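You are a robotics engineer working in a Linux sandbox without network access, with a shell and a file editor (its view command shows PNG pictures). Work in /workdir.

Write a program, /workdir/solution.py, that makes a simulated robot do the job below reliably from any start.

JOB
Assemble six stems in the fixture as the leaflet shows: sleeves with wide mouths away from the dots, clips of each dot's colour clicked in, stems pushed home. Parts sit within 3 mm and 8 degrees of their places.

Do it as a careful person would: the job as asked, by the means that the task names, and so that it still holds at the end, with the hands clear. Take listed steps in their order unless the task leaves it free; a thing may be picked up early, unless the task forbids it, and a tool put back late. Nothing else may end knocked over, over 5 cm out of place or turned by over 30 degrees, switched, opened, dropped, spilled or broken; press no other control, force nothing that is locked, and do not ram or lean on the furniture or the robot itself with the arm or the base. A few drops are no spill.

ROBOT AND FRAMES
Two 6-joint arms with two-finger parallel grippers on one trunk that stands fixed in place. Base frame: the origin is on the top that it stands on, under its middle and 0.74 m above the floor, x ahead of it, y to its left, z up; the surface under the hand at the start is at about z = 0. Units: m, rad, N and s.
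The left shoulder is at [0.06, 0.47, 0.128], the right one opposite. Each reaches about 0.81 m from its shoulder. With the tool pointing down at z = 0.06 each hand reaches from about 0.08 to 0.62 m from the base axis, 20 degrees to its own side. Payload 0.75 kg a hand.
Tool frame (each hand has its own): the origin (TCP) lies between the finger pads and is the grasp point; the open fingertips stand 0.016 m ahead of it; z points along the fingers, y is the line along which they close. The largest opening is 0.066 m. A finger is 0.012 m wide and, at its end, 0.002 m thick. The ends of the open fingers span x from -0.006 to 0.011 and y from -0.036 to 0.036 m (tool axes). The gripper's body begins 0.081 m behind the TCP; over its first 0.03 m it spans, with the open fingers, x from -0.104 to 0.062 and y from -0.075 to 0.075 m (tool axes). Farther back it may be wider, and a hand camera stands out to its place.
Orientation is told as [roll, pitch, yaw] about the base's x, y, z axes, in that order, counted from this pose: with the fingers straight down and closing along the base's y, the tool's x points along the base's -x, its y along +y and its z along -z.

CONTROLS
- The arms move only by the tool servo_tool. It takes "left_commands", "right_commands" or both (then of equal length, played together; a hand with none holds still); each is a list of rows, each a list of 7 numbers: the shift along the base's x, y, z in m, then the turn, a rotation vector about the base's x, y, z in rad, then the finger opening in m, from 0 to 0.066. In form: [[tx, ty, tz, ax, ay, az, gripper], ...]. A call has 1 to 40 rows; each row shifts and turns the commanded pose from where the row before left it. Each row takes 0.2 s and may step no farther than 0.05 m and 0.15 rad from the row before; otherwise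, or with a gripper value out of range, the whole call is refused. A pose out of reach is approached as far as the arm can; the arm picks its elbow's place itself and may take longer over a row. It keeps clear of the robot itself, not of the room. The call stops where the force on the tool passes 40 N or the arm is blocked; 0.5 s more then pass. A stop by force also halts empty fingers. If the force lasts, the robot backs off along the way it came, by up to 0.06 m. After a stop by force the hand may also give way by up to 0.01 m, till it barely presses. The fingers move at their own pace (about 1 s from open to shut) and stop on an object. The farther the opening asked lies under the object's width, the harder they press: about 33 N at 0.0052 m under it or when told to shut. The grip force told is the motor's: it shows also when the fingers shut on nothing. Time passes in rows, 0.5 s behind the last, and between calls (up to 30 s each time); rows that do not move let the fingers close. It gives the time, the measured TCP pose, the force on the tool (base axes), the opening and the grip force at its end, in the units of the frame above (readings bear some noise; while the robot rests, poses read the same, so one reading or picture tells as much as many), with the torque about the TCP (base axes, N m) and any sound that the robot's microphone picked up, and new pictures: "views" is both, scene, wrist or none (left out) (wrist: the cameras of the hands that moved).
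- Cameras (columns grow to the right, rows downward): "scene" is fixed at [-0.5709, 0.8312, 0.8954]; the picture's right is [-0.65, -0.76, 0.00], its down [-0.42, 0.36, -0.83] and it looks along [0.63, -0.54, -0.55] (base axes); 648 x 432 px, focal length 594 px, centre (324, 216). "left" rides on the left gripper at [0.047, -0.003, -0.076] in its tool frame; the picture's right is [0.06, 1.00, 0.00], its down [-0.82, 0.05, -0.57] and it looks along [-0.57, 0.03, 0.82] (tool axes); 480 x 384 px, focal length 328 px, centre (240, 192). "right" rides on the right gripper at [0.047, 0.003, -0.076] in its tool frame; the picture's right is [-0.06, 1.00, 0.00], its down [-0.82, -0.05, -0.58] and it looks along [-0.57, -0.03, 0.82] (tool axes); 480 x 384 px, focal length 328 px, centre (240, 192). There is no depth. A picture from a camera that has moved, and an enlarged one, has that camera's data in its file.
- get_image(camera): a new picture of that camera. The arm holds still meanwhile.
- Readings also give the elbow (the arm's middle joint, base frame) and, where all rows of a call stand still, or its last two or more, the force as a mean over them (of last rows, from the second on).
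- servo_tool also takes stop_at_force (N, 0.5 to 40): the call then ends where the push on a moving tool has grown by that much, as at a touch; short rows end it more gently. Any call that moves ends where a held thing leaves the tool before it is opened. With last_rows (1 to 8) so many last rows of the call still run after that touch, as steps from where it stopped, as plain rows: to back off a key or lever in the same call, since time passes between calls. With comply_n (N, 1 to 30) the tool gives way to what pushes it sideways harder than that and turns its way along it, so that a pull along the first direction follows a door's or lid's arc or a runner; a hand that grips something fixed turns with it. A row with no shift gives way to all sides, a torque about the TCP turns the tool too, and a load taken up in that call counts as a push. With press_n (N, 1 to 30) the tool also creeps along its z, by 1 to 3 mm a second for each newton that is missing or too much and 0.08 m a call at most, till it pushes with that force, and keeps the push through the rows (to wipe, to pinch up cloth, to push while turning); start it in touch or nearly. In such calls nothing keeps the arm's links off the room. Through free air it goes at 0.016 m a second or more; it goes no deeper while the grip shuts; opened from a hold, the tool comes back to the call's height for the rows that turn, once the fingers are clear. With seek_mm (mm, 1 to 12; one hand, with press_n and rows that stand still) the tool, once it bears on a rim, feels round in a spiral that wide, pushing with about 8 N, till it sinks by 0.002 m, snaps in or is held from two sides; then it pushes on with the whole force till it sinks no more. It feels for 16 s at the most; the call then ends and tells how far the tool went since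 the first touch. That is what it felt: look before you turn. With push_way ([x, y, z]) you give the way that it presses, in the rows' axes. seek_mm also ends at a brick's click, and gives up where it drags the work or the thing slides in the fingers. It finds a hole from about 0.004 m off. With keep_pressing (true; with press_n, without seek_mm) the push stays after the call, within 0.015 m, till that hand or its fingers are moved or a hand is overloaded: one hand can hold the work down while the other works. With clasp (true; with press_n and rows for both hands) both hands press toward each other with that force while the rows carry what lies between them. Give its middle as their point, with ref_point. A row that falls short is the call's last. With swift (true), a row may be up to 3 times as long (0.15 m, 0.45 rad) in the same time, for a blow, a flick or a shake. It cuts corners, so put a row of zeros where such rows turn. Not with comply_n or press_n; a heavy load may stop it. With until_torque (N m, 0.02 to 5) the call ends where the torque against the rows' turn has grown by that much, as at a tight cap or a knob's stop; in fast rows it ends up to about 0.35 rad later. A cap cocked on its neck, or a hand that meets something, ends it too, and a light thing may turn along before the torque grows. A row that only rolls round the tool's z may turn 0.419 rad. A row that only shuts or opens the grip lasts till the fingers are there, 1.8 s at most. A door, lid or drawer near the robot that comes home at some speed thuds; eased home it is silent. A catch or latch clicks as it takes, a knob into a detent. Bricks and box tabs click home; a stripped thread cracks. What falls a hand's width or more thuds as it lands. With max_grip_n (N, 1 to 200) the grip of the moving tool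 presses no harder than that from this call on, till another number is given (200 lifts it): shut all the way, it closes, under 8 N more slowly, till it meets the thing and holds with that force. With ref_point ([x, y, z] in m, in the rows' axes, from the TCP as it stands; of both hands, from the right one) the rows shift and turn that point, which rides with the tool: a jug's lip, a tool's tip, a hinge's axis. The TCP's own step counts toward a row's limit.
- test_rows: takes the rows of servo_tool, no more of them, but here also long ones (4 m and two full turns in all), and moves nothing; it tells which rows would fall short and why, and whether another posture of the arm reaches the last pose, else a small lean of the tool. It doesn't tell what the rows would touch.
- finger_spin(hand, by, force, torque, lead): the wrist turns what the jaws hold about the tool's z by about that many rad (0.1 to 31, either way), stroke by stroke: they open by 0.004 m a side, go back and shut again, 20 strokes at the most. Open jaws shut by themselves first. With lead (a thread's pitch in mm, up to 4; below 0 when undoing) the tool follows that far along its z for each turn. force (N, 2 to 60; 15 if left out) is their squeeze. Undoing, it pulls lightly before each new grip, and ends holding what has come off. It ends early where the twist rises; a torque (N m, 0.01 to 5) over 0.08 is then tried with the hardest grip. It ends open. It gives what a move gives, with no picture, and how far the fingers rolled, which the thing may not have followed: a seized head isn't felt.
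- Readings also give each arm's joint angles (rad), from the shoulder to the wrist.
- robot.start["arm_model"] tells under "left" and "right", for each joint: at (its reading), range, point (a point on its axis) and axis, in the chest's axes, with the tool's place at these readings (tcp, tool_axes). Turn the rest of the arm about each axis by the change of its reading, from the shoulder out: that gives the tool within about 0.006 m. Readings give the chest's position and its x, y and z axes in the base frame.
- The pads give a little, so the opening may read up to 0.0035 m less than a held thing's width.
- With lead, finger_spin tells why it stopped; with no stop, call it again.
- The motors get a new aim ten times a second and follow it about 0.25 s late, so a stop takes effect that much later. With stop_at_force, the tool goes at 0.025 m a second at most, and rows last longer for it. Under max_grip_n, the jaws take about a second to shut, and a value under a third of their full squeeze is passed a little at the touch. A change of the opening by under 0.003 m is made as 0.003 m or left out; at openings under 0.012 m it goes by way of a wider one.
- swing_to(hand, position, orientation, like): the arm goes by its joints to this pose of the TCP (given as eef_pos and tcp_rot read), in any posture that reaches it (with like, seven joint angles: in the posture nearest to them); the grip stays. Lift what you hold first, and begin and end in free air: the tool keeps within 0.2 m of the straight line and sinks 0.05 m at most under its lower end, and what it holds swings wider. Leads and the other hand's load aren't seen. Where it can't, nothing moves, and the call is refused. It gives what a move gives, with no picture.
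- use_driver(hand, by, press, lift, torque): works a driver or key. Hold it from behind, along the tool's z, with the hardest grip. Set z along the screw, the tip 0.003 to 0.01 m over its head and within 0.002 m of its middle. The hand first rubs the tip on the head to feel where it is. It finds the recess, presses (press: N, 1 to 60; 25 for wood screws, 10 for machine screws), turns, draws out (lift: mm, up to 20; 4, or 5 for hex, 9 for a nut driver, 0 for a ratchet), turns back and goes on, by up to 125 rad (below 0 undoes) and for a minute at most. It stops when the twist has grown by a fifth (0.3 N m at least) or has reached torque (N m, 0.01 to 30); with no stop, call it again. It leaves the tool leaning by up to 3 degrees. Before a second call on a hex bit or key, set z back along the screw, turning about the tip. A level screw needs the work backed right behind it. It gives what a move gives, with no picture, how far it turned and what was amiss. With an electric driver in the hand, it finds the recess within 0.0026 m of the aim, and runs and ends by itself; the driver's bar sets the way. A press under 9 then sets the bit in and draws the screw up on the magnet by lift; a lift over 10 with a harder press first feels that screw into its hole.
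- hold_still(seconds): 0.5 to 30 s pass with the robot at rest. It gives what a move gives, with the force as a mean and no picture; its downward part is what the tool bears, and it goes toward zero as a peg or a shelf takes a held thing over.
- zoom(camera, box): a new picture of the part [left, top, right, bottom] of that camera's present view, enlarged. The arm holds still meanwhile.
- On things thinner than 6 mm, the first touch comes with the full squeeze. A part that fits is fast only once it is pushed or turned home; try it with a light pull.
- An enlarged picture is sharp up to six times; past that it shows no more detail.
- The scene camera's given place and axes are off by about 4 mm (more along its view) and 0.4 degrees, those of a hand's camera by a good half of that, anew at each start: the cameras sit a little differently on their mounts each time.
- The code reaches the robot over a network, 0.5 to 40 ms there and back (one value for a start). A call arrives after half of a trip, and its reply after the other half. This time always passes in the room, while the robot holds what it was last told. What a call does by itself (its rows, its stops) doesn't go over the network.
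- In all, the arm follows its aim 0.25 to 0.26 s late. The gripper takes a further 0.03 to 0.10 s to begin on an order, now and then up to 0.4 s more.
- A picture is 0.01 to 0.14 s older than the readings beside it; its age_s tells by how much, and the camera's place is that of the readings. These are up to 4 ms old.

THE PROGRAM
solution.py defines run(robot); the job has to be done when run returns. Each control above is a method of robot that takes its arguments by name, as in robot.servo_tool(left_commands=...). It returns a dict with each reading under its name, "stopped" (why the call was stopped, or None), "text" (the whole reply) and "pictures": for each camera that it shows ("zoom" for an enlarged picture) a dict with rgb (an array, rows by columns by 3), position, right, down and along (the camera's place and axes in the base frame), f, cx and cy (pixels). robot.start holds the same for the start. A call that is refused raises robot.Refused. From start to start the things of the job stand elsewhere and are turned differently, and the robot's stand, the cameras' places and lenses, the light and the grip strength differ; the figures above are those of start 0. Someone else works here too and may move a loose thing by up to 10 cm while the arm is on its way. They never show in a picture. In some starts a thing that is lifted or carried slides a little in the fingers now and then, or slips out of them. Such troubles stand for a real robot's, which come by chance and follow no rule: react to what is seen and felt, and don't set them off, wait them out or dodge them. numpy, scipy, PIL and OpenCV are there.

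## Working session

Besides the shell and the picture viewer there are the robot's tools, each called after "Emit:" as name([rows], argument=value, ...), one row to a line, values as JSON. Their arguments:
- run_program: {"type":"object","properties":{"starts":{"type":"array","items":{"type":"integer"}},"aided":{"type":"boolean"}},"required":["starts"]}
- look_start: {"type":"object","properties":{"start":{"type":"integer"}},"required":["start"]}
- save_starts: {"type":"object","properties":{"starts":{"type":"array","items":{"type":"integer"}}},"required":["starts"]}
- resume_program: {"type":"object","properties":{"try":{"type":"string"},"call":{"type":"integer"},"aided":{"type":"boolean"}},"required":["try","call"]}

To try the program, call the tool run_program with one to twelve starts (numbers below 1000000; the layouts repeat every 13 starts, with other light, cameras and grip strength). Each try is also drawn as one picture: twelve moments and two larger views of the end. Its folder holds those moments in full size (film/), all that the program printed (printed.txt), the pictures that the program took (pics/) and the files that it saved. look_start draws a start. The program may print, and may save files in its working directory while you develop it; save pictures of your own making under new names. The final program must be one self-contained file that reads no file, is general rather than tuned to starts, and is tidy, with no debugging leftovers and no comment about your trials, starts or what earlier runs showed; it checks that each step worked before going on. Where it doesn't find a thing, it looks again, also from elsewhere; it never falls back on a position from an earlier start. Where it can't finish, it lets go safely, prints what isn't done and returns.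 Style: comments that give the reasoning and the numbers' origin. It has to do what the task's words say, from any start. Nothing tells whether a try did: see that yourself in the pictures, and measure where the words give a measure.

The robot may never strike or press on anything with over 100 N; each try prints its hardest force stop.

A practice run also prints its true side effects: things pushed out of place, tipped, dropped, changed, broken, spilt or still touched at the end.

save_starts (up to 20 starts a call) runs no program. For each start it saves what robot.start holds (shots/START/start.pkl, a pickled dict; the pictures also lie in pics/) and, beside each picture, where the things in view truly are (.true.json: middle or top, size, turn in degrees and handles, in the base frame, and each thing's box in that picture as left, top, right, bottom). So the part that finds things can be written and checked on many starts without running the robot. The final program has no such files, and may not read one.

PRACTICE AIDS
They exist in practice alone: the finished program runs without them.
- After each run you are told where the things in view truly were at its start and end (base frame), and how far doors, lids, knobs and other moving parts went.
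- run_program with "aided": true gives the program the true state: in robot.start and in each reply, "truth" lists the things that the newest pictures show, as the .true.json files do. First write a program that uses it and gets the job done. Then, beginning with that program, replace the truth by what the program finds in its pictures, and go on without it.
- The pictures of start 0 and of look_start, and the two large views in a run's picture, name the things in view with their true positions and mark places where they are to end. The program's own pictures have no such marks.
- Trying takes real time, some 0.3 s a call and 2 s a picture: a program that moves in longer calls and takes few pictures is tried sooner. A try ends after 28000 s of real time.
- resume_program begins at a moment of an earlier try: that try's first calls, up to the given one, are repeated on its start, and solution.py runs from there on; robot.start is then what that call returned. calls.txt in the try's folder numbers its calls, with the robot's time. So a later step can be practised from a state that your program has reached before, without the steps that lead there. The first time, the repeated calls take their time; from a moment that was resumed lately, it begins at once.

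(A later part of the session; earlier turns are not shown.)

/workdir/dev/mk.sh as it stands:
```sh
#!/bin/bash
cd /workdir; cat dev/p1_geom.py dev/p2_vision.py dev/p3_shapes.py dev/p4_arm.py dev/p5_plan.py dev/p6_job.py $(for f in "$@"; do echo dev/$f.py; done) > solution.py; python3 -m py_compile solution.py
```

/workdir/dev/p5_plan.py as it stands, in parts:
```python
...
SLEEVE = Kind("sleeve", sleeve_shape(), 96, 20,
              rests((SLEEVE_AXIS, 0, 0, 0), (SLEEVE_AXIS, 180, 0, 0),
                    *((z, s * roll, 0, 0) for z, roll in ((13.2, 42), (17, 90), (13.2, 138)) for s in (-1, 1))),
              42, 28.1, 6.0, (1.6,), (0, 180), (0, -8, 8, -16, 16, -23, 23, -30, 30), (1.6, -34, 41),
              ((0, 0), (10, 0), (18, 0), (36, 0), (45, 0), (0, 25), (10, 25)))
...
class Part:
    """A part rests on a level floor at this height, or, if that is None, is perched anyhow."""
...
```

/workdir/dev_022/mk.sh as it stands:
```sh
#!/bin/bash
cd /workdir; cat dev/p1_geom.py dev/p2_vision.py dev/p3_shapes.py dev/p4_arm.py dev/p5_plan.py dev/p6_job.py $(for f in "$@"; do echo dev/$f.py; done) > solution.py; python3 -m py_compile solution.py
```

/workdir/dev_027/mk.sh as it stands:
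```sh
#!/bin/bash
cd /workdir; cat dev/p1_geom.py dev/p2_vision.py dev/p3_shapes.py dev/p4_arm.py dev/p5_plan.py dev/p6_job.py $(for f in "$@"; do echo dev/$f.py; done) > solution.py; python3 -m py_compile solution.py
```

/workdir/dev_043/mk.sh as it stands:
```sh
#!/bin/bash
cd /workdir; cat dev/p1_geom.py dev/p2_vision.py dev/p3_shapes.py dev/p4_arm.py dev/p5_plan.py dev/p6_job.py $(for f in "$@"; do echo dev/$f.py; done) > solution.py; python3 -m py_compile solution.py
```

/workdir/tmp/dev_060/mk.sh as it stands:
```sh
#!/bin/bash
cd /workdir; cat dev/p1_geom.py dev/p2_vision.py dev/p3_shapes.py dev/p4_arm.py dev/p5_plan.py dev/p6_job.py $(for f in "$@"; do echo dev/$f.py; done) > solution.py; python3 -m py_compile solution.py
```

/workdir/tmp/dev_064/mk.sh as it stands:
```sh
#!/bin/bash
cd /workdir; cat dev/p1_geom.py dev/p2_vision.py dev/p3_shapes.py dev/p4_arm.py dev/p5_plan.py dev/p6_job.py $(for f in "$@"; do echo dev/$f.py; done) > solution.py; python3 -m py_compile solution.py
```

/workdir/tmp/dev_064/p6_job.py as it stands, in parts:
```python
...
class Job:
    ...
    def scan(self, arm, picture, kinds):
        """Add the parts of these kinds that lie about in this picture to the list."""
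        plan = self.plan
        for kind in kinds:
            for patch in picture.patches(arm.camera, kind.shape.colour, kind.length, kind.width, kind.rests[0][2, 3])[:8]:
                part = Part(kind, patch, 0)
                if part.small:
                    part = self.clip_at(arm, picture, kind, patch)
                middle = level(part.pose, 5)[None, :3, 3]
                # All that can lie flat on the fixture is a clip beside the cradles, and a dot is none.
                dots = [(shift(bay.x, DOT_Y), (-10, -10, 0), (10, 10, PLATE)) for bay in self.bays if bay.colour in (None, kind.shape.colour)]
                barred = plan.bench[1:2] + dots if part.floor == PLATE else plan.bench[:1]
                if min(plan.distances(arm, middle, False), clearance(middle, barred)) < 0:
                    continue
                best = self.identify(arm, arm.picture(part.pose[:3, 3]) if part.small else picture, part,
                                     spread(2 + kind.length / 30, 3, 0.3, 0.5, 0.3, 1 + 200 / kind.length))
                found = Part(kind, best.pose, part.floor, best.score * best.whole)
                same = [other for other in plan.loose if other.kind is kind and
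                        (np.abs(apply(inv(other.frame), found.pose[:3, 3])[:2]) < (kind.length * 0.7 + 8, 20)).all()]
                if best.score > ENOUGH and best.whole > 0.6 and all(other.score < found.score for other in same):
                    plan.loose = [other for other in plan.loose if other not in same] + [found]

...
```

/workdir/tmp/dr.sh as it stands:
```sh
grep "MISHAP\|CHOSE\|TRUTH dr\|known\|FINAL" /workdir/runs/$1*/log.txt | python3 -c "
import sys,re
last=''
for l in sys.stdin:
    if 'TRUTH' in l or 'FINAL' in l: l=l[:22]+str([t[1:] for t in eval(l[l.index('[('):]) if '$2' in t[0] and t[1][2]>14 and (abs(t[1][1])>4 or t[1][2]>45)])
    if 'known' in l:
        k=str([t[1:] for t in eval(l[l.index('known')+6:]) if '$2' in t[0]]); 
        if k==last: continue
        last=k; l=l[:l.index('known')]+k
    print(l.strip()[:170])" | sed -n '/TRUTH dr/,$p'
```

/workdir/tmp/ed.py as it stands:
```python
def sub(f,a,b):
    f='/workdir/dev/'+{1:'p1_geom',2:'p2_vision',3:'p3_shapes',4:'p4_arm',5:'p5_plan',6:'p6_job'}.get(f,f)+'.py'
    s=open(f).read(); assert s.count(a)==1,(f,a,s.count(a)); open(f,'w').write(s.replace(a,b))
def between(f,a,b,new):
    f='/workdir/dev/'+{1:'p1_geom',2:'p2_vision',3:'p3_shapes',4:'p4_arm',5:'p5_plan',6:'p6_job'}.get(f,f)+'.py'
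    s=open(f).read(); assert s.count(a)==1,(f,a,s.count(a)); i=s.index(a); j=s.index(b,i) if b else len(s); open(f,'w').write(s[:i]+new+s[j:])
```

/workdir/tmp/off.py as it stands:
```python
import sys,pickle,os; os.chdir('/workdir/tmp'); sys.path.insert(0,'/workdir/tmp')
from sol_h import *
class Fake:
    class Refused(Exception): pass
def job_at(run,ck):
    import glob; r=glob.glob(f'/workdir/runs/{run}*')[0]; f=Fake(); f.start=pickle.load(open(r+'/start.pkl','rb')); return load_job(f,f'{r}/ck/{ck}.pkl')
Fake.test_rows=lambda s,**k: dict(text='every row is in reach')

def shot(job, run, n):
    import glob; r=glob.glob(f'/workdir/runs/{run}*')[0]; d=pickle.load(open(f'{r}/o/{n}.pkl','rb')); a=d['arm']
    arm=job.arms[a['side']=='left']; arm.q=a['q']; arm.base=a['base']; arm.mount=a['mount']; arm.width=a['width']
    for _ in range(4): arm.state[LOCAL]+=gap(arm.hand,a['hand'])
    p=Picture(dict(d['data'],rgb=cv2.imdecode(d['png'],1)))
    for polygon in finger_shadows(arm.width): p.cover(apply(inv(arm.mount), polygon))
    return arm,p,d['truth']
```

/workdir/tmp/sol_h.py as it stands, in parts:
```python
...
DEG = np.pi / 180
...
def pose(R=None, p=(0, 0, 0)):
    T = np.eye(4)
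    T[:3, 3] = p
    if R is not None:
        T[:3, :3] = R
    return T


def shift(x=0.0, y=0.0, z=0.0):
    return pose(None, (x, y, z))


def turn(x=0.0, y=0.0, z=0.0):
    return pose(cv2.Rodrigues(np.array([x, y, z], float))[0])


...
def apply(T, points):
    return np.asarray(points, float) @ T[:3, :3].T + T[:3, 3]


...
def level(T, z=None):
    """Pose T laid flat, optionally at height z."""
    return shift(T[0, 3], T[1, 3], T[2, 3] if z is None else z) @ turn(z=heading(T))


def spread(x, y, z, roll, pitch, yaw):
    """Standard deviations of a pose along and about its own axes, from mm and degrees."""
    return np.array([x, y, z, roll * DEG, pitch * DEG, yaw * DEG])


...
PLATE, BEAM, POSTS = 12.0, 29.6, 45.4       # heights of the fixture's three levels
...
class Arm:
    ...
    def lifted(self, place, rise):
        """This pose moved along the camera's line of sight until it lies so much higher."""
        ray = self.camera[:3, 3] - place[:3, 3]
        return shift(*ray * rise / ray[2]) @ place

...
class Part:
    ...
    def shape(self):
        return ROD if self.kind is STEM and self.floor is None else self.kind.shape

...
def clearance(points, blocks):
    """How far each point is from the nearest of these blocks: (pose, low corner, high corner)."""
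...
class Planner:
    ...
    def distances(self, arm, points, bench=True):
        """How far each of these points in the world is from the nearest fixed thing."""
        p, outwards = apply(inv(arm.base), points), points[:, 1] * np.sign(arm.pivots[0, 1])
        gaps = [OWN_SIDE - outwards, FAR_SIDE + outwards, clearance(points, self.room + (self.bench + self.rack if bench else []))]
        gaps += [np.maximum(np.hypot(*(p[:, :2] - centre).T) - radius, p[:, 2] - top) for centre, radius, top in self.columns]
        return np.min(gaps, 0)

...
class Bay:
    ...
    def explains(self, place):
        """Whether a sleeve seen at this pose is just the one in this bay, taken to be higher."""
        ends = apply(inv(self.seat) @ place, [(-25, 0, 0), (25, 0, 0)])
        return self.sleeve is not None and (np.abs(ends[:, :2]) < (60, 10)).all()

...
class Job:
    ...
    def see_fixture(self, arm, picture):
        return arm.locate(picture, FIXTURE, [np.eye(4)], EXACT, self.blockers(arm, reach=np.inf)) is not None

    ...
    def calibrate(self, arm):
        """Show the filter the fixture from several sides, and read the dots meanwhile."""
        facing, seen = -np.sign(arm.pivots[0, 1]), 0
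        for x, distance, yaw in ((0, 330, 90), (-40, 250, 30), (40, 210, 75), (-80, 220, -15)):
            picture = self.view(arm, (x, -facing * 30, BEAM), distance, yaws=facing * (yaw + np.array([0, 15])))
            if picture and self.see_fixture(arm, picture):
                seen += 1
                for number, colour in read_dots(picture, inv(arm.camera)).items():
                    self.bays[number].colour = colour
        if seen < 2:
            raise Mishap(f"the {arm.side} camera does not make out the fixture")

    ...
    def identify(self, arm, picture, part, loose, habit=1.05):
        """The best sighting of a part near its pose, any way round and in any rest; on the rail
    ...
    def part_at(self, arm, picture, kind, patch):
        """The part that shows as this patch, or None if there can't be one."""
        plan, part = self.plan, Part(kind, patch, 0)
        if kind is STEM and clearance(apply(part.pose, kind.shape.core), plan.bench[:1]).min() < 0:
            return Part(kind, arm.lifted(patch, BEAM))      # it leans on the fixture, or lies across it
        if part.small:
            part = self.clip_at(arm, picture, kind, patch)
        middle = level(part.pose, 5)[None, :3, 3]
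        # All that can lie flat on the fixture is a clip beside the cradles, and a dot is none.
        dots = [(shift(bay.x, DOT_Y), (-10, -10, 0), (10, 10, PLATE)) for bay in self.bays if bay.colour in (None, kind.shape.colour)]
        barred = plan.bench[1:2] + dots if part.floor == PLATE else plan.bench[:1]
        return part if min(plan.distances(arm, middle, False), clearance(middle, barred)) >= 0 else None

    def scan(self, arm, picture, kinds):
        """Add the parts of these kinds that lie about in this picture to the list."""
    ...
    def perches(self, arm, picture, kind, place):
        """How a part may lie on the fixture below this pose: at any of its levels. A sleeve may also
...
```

```bash
cd /workdir; bash tmp/dr.sh 074_start241 sle | cut -c1-170 | grep -v "^\[[0-9]* [0-9]*s\]  \[" | head -50; dev/mk.sh hooks
```

```text
[225 400s] TRUTH dropp[([334, -89, 33], -98.0, 25)]
[235 440s]  CHOSE ('sleeve', '(158.9,-279.7,12.5|0.0,0.0,-167.5)', 'right', 0.0, '(1.6,0.0,-6.0|0.0,0.0,180.0)', 'square')
[262 508s]  CHOSE ('sleeve', '(24.2,-189.2,12.5|0.0,0.0,-86.0)', 'right', 0.0, '(0.1,0.0,-5.3|0.0,-8.0,180.0)', 'square')
[281 536s] TRUTH dropp[([376, 19, 45], -110.0, 61), ([334, -89, 33], -98.0, 25)]
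[291 582s]  CHOSE ('sleeve', '(60.8,16.3,46.5|58.2,11.2,-110.9)', 'left', 1.1, '(1.6,0.0,-6.0|0.0,0.0,180.0)', 'SHUNT')
[312 653s]  CHOSE ('sleeve', '(-7.0,158.4,13.2|42.0,0.0,-110.5)', 'left', 0.0, '(1.6,1.1,-1.7|33.0,0.0,0.0)', 'SHUNT')
[315 660s]  CHOSE ('sleeve', '(4.8,155.4,12.5|0.0,0.0,-109.2)', 'left', 0.0, '(1.6,0.0,-6.0|0.0,0.0,180.0)', 'square')
[339 701s]  CHOSE ('sleeve', '(-316.3,-240.0,12.5|0.0,0.0,-105.0)', 'right', 11.7, '(-34.0,-1.2,-1.6|36.0,0.0,180.0)', 'SHUNT')
[343 714s]  CHOSE ('sleeve', '(-316.8,-238.0,12.5|0.0,0.0,76.3)', 'right', 7.2, '(19.2,-14.5,-2.0|0.0,-42.0,90.0)', 'SHUNT')
[361 745s]  CHOSE ('sleeve', '(-181.3,-220.4,12.5|0.0,0.0,73.7)', 'right', 0.3, '(-1.4,0.0,-4.6|0.0,16.0,0.0)', 'square')
[378 775s] TRUTH dropp[([339, -101, 31], -90.0, 22), ([293, -36, 68], -57.0, 0)]
[388 815s]  CHOSE ('sleeve', '(-21.8,-37.4,67.9|1.3,0.1,-57.2)', 'right', 0.0, '(-1.4,0.0,-4.6|0.0,16.0,0.0)', 'square')
[412 892s]  CHOSE None
[442 949s]  CHOSE None
[474 1032s]  CHOSE None
[505 1107s]  CHOSE None
[535 1171s]  CHOSE None
[567 1260s]  CHOSE None
[582 1288s]  CHOSE ('sleeve', '(27.5,-92.1,13.2|-138.0,0.0,-91.9)', 'right', 1.6, '(41.0,0.0,-6.0|0.0,0.0,0.0)', 'SHUNT')
[589 1307s]  CHOSE ('sleeve', '(23.9,-106.1,23.6|2.6,20.1,-89.0)', 'right', 0.3, '(-2.7,0.0,-4.0|0.0,-23.0,180.0)', 'square')
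[605 1377s] TRUTH drop[([362, -133, 20], -91.0, 8)]
[609 1380s]  CHOSE ('sleeve', '(47.1,-134.0,12.5|0.0,0.0,-87.6)', 'right', 0.0, '(-2.7,0.0,-4.0|0.0,23.0,0.0)', 'square')
[616 1399s]  CHOSE ('sleeve', '(47.7,-136.4,12.5|0.0,0.0,-91.1)', 'right', 0.6, '(-3.9,0.0,-3.5|0.0,30.0,0.0)', 'square')
[623 1415s]  CHOSE ('sleeve', '(48.1,-136.6,12.5|0.0,0.0,-91.0)', 'right', 2.1, '(-1.4,0.0,-4.6|0.0,16.0,0.0)', 'square')
[630 1430s]  CHOSE ('sleeve', '(46.3,-136.3,12.5|0.0,0.0,-89.7)', 'right', 2.7, '(-2.7,0.0,-4.0|0.0,-23.0,180.0)', 'square')
[637 1448s]  CHOSE ('sleeve', '(45.7,-133.3,12.5|0.0,0.0,-90.0)', 'right', 3.0, '(-2.7,0.0,-4.0|0.0,23.0,0.0)', 'square')
[644 1466s]  CHOSE ('sleeve', '(47.6,-136.0,12.5|0.0,0.0,-91.2)', 'right', 3.5, '(-1.4,0.0,-4.6|0.0,-16.0,180.0)', 'square')
[651 1485s]  CHOSE ('sleeve', '(46.1,-133.4,12.5|0.0,0.0,-89.9)', 'right', 3.6, '(-3.9,0.0,-3.5|0.0,30.0,0.0)', 'square')
[655 1500s]  CHOSE ('sleeve', '(47.9,-136.8,12.5|0.0,0.0,-91.3)', 'right', 3.6, '(-3.9,0.0,-3.5|0.0,-30.0,180.0)', 'square')
[662 1520s]  CHOSE ('sleeve', '(45.5,-133.4,12.5|0.0,0.0,-90.0)', 'right', 5.1, '(-1.4,0.0,-4.6|0.0,16.0,0.0)', 'square')
[669 1537s]  CHOSE ('sleeve', '(47.8,-136.5,12.5|0.0,0.0,-90.9)', 'right', 5.7, '(-2.7,0.0,-4.0|0.0,-23.0,180.0)', 'square')
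[676 1556s]  CHOSE ('sleeve', '(45.9,-133.2,12.5|0.0,0.0,-89.7)', 'right', 6.0, '(-2.7,0.0,-4.0|0.0,23.0,0.0)', 'square')
[685 1580s]  CHOSE ('sleeve', '(47.2,-134.6,20.4|3.6,7.8,-90.9)', 'right', 0.6, '(-3.9,0.0,-3.5|0.0,30.0,0.0)', 'square')
[710 1654s] FINAL [('g[]
```

```bash
cd /workdir; grep -v "match \|known\|TRUTH\|  r [0-9]" runs/074_start241/log.txt | sed -n '/^\[609 /,/^\[623 /p' | cut -c1-150 | head -24; grep "MISHAP" runs/074_start241/log.txt | cut -c1-90| uniq -c -f2;  cd tmp; cat > t1.py <<'E'
from off import *
for run,ck,cases in (('074_start241','sleeve2',((233,shift(0,10,92)@turn(z=-70*DEG)),(235,shift(25,-40,92)@turn(z=-70*DEG)))),):
  job=job_at(run,ck)
  for n,place in cases:
    arm,p,truth=shot(job,run,n); arm.load=None
    for g in job.perches(arm,p,SLEEVE,place):
        s=job.identify(arm,p,Part(SLEEVE,g),spread(10,10,4,10,6,8))
        print(n, np.round(g[:3,3]), round(s.score,2), round(s.merit), np.round(s.pose[:3,3]), np.round(s.pose[:3,0],2), any(b.explains(s.pose) for b in job.bays))
E
python3 t1.py 2>&1 | grep -v match; ls ../runs/074_start241/o/23[1-5].jpg
```

```text
[609 1380s] CHECKPOINT sleeve5 609
[609 1380s] STEP sleeve 5 real 1231s
[609 1380s]  CHOSE ('sleeve', '(47.1,-134.0,12.5|0.0,0.0,-87.6)', 'right', 0.0, '(-2.7,0.0,-4.0|0.0,23.0,0.0)', 'square')
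[610 1391s]   go (48.4,-165.9,90.0|0.0,23.0,-87.6) off [0.4 1.4 6.9]
[611 1391s]   located (46.7,-134.9,12.5|-0.2,0.0,-90.0) score 0.50 hand (48.8,-164.5,96.6|-3.2,19.9,-87.8)
[612 1395s]   go (46.6,-143.9,36.1|0.0,23.0,-90.0) off [-0.7  0.6 -0.2]
[613 1395s]   located NONE score 0.41 hand (46.0,-143.3,35.9|0.1,22.8,-89.8)
[614 1397s]   go (45.9,-166.0,90.0|0.1,22.8,-89.8) off [ 2.9  0.7 -0.2]
[615 1399s]   go (13.2,-57.1,185.0|0.0,15.0,-60.0) off [ 1.6  0.4 -3.8]
[616 1399s]  CHOSE ('sleeve', '(47.7,-136.4,12.5|0.0,0.0,-91.1)', 'right', 0.6, '(-3.9,0.0,-3.5|0.0,30.0,0.0)', 'square')
[617 1406s]   go (46.9,-179.2,90.0|0.0,30.0,-91.1) off [-0.5 -3.8  6.5]
[618 1406s]   located (47.3,-134.3,12.6|-0.1,0.1,-90.4) score 0.48 hand (46.2,-183.0,95.6|1.5,29.4,-90.6)
[619 1411s]   go (47.2,-145.4,35.0|0.0,30.0,-90.4) off [-1.6  2.  -2.1]
[620 1411s]   located NONE score 0.41 hand (45.6,-143.4,32.9|-0.5,30.3,-90.9)
[621 1413s]   go (45.7,-176.8,90.0|-0.5,30.3,-90.9) off [2.6 0.9 1.7]
[622 1415s]   go (13.8,-56.6,185.0|0.0,15.0,-60.0) off [ 1.6  3.3 -2.9]
[623 1415s]  CHOSE ('sleeve', '(48.1,-136.6,12.5|0.0,0.0,-91.0)', 'right', 2.1, '(-1.4,0.0,-4.6|0.0,16.0,0.0)', 'square')
233 [ 0. 10. 24.] 0.4 32 [-2.  4. 27.] [ 0.    1.   -0.02] False
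233 [ 0. 10. 42.] 0.38 39 [-2. -8. 45.] [-0.    1.   -0.02] False
233 [ 0. 10. 58.] 0.4 44 [ -2. -13.  59.] [ 0.    1.   -0.04] False
233 [ 0. 10. 68.] 0.37 38 [ -3. -14.  63.] [ 0.    1.   -0.01] False
233 [ 0. 10. 57.] 0.4 43 [ -2. -15.  61.] [ 0.01  1.   -0.05] False
233 [-10.  38.  32.] 0.32 30 [-4. 19. 44.] [ 0.08 -0.97  0.24] False
233 [ 10. -18.  32.] 0.32 24 [-1. -0. 45.] [-0.06  0.99  0.13] False
235 [ 25. -40.  24.] 0.32 23 [ 44. -50.  26.] [-0.01  1.    0.05] False
235 [ 25. -40.  42.] 0.31 33 [ 45. -53.  42.] [ 0.04 -1.   -0.05] False
235 [ 25. -40.  58.] 0.39 45 [ 41. -54.  69.] [-0.    1.    0.03] False
235 [ 25. -40.  68.] 0.4 49 [ 42. -54.  69.] [-0.01  1.    0.03] False
235 [ 48. -40.  57.] 0.38 48 [ 42. -54.  63.] [-0.   -1.   -0.03] False
235 [ 15. -12.  32.] 0.35 32 [20. -0. 40.] [ 0.    0.96 -0.29] False
235 [ 35. -68.  32.] 0.37 44 [ 19. -90.  30.] [ 0.01 -0.9  -0.45] False
235 [  19. -139.   20.] 0.45 56 [  17. -132.   24.] [-0.06  0.99 -0.14] False
../runs/074_start241/o/231.jpg
../runs/074_start241/o/233.jpg
../runs/074_start241/o/235.jpg
```

```bash
cd /workdir/tmp; cat > t1.py <<'E'
from off import *
for run,ck,cases in (('074_start241','sleeve2',((233,shift(0,10,92)@turn(z=-70*DEG)),(235,shift(25,-40,92)@turn(z=-70*DEG)))),):
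  job=job_at(run,ck)
  for n,place in cases:
    arm,p,truth=shot(job,run,n); arm.load=None
    for g in job.perches(arm,p,SLEEVE,place):
        s=job.identify(arm,p,Part(SLEEVE,g),spread(10,10,4,10,6,8))
        s2=job.identify(arm,p,Part(SLEEVE,s.pose),spread(4,2,3,12,4,3))
        print(n, round(s.score,2), round(s.merit), np.round(s.pose[:3,3]), '->', round(s2.score,2), round(s2.merit), np.round(s2.pose[:3,3]), np.round(s2.pose[:3,0],2), np.round(s2.pose[2,2],2))
E
python3 t1.py 2>&1 | grep -v match; grep -n "def lifted" -A6 ../dev/p4_arm.py; grep -n "core" ../dev/p[123]*.py
```

```text
233 0.4 32 [-2.  4. 27.] -> 0.4 33 [-2.  6. 27.] [ 0.01  1.   -0.05] -0.0
233 0.38 39 [-2. -8. 45.] -> 0.39 44 [ -2. -10.  43.] [-0.01  1.   -0.09] -0.01
233 0.4 44 [ -2. -13.  59.] -> 0.4 48 [ -2. -13.  59.] [ 0.01  1.   -0.05] 0.56
233 0.37 38 [ -3. -14.  63.] -> 0.4 48 [ -2. -14.  61.] [ 0.    1.   -0.04] 0.57
233 0.4 43 [ -2. -15.  61.] -> 0.41 45 [ -2. -14.  61.] [ 0.01  1.   -0.08] -0.1
233 0.32 30 [-4. 19. 44.] -> 0.35 30 [-2.  4. 42.] [ 0.  1. -0.] -0.02
233 0.32 24 [-1. -0. 45.] -> 0.38 40 [-2. -7. 47.] [-0.01  1.    0.1 ] -0.03
235 0.32 23 [ 44. -50.  26.] -> 0.35 32 [ 50. -50.  26.] [0.03 1.   0.05] -0.22
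235 0.31 33 [ 45. -53.  42.] -> 0.36 47 [ 45. -51.  39.] [ 0.02 -1.   -0.04] 1.0
235 0.39 45 [ 41. -54.  69.] -> 0.4 51 [ 43. -52.  65.] [ 0.01 -1.   -0.04] -0.71
235 0.4 49 [ 42. -54.  69.] -> 0.39 49 [ 41. -53.  73.] [ 0.01 -1.   -0.04] 0.6
235 0.38 48 [ 42. -54.  63.] -> 0.41 54 [ 42. -52.  65.] [-0.   -1.   -0.05] 0.21
235 0.35 32 [20. -0. 40.] -> 0.36 34 [20.  1. 41.] [-0.01  0.99 -0.16] 0.09
235 0.37 44 [ 19. -90.  30.] -> 0.53 77 [ 19. -91.  30.] [-0.13 -0.92 -0.36] -0.93
235 0.45 56 [  17. -132.   24.] -> 0.4 49 [  19. -130.   20.] [ 0.02  1.   -0.  ] 1.0
231:    def lifted(self, place, rise):
232-        """This pose moved along the camera's line of sight until it lies so much higher."""
233-        ray = self.camera[:3, 3] - place[:3, 3]
234-        return shift(*ray * rise / ray[2]) @ place
235-
236-    def aimed(self, hand, point):
237-        """This pose slid sideways until the point shows just short of the fingertips, in the
../dev/p1_geom.py:107:        self.core = np.outer(np.linspace(-solid, solid, 30 if solid else 0), (1, 0, 0))     # points inside it
../dev/p2_vision.py:88:            score = (inner[..., 0] / (inner[..., 1] + 1e-3) - ring[..., 0] / (ring[..., 1] + 1e-3)) * np.sqrt(np.abs(in_view))
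../dev/p2_vision.py:89:            score = cv2.GaussianBlur(score * (in_view > 0.5), (0, 0), 0.6)
../dev/p2_vision.py:90:            for v, u in np.argwhere((score > 0.45) & (score >= cv2.dilate(score, np.ones(boxes[0][::-1])))):
../dev/p2_vision.py:91:                found.append((score[v, u], plane @ shift(u * cell, v * cell)))
../dev/p2_vision.py:133:    `information` what the picture alone tells about it, `score` the share of the edges in
../dev/p2_vision.py:140:        self.score, self.seen, self.whole, self.merit = 0.0, 0, 0.0, -np.inf
../dev/p2_vision.py:225:        core = apply(T, self.shape.core)
../dev/p2_vision.py:226:        score, weight = likely.mean() * (1 - self.picture.share("table", core[self._unblocked(core)])), len(likely)
../dev/p2_vision.py:231:            score *= min(1, 2 * share)
../dev/p2_vision.py:233:        merit = weight * score ** 2 * np.exp(-0.005 * deviation @ stiffness @ deviation)
../dev/p2_vision.py:236:            self.score, self.seen, self.whole = score, len(likely), inside.mean()
```

```bash
cd /workdir; python3 - <<'E'
import sys; sys.path.insert(0,'/workdir/tmp')
from ed import *
sub(6,'''            if picture and self.see_fixture(arm, picture):
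                sightings += [self.identify(arm, picture, Part(kind, guess), spread(10, 10, 4, 10, 6, 8))
                              for guess in self.perches(arm, picture, kind, place)]
''','''            for guess in self.perches(arm, picture, kind, place) if picture and self.see_fixture(arm, picture) else []:
                # The first fit begins too far off to tell which side is up.
                for loose in (spread(10, 10, 4, 10, 6, 8), spread(4, 2, 3, 12, 4, 3)):
                    sightings.append(self.identify(arm, picture, Part(kind, guess), loose))
                    guess = sightings[-1].pose
''')
sub(6,'''        return part if min(plan.distances(arm, middle, False), clearance(middle, barred)) >= 0 else None
''','''        if min(plan.distances(arm, middle, False), clearance(middle, barred)) < 0:
            return None
        if kind is SLEEVE and clearance(apply(level(part.pose, 5), kind.shape.core), plan.bench[:1]).min() < 0:
            return Part(kind, arm.lifted(patch, PLATE / 2))     # one end is on the plate
        return part
''')
E
dev/mk.sh hooks; cp solution.py tmp/sol_h.py; cd tmp; cat > t1.py <<'E'
from off import *
job=job_at('074_start241','sleeve5')
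for n in (609,611,613,616,623):
    arm,p,truth=shot(job,'074_start241',n); arm.load=None; job.plan.loose=[]
    job.scan(arm,p,[SLEEVE])
    for q in job.plan.loose:
        s=job.identify(arm,p,q,spread(7,7,2,8,4,4),2)
        print(n,np.round(q.pose[:3,3]),q.floor,round(q.score,2),'->',round(s.score,2),np.round(s.pose[:3,3]),np.round(s.pose[:3,0],2))
E
python3 t1.py 2>&1 | grep -v "match\|known"
```

```text
609 [  46. -135.   19.] None 0.36 -> 0.66 [  47. -134.   18.] [-0.   -0.99 -0.12]
611 [  47. -135.   18.] None 0.44 -> 0.62 [  48. -134.   19.] [-0.02 -0.99 -0.12]
616 [  47. -137.   19.] None 0.47 -> 0.52 [  48. -136.   18.] [-0.02 -0.99 -0.11]
623 [  47. -137.   18.] None 0.46 -> 0.47 [  47. -137.   19.] [-0.03 -1.   -0.02]
```

```bash
cd /workdir; dev/mk.sh hooks; df -h /workdir | tail -1
```

```text
/dev/vda        252G   14G   68G  18% /
```

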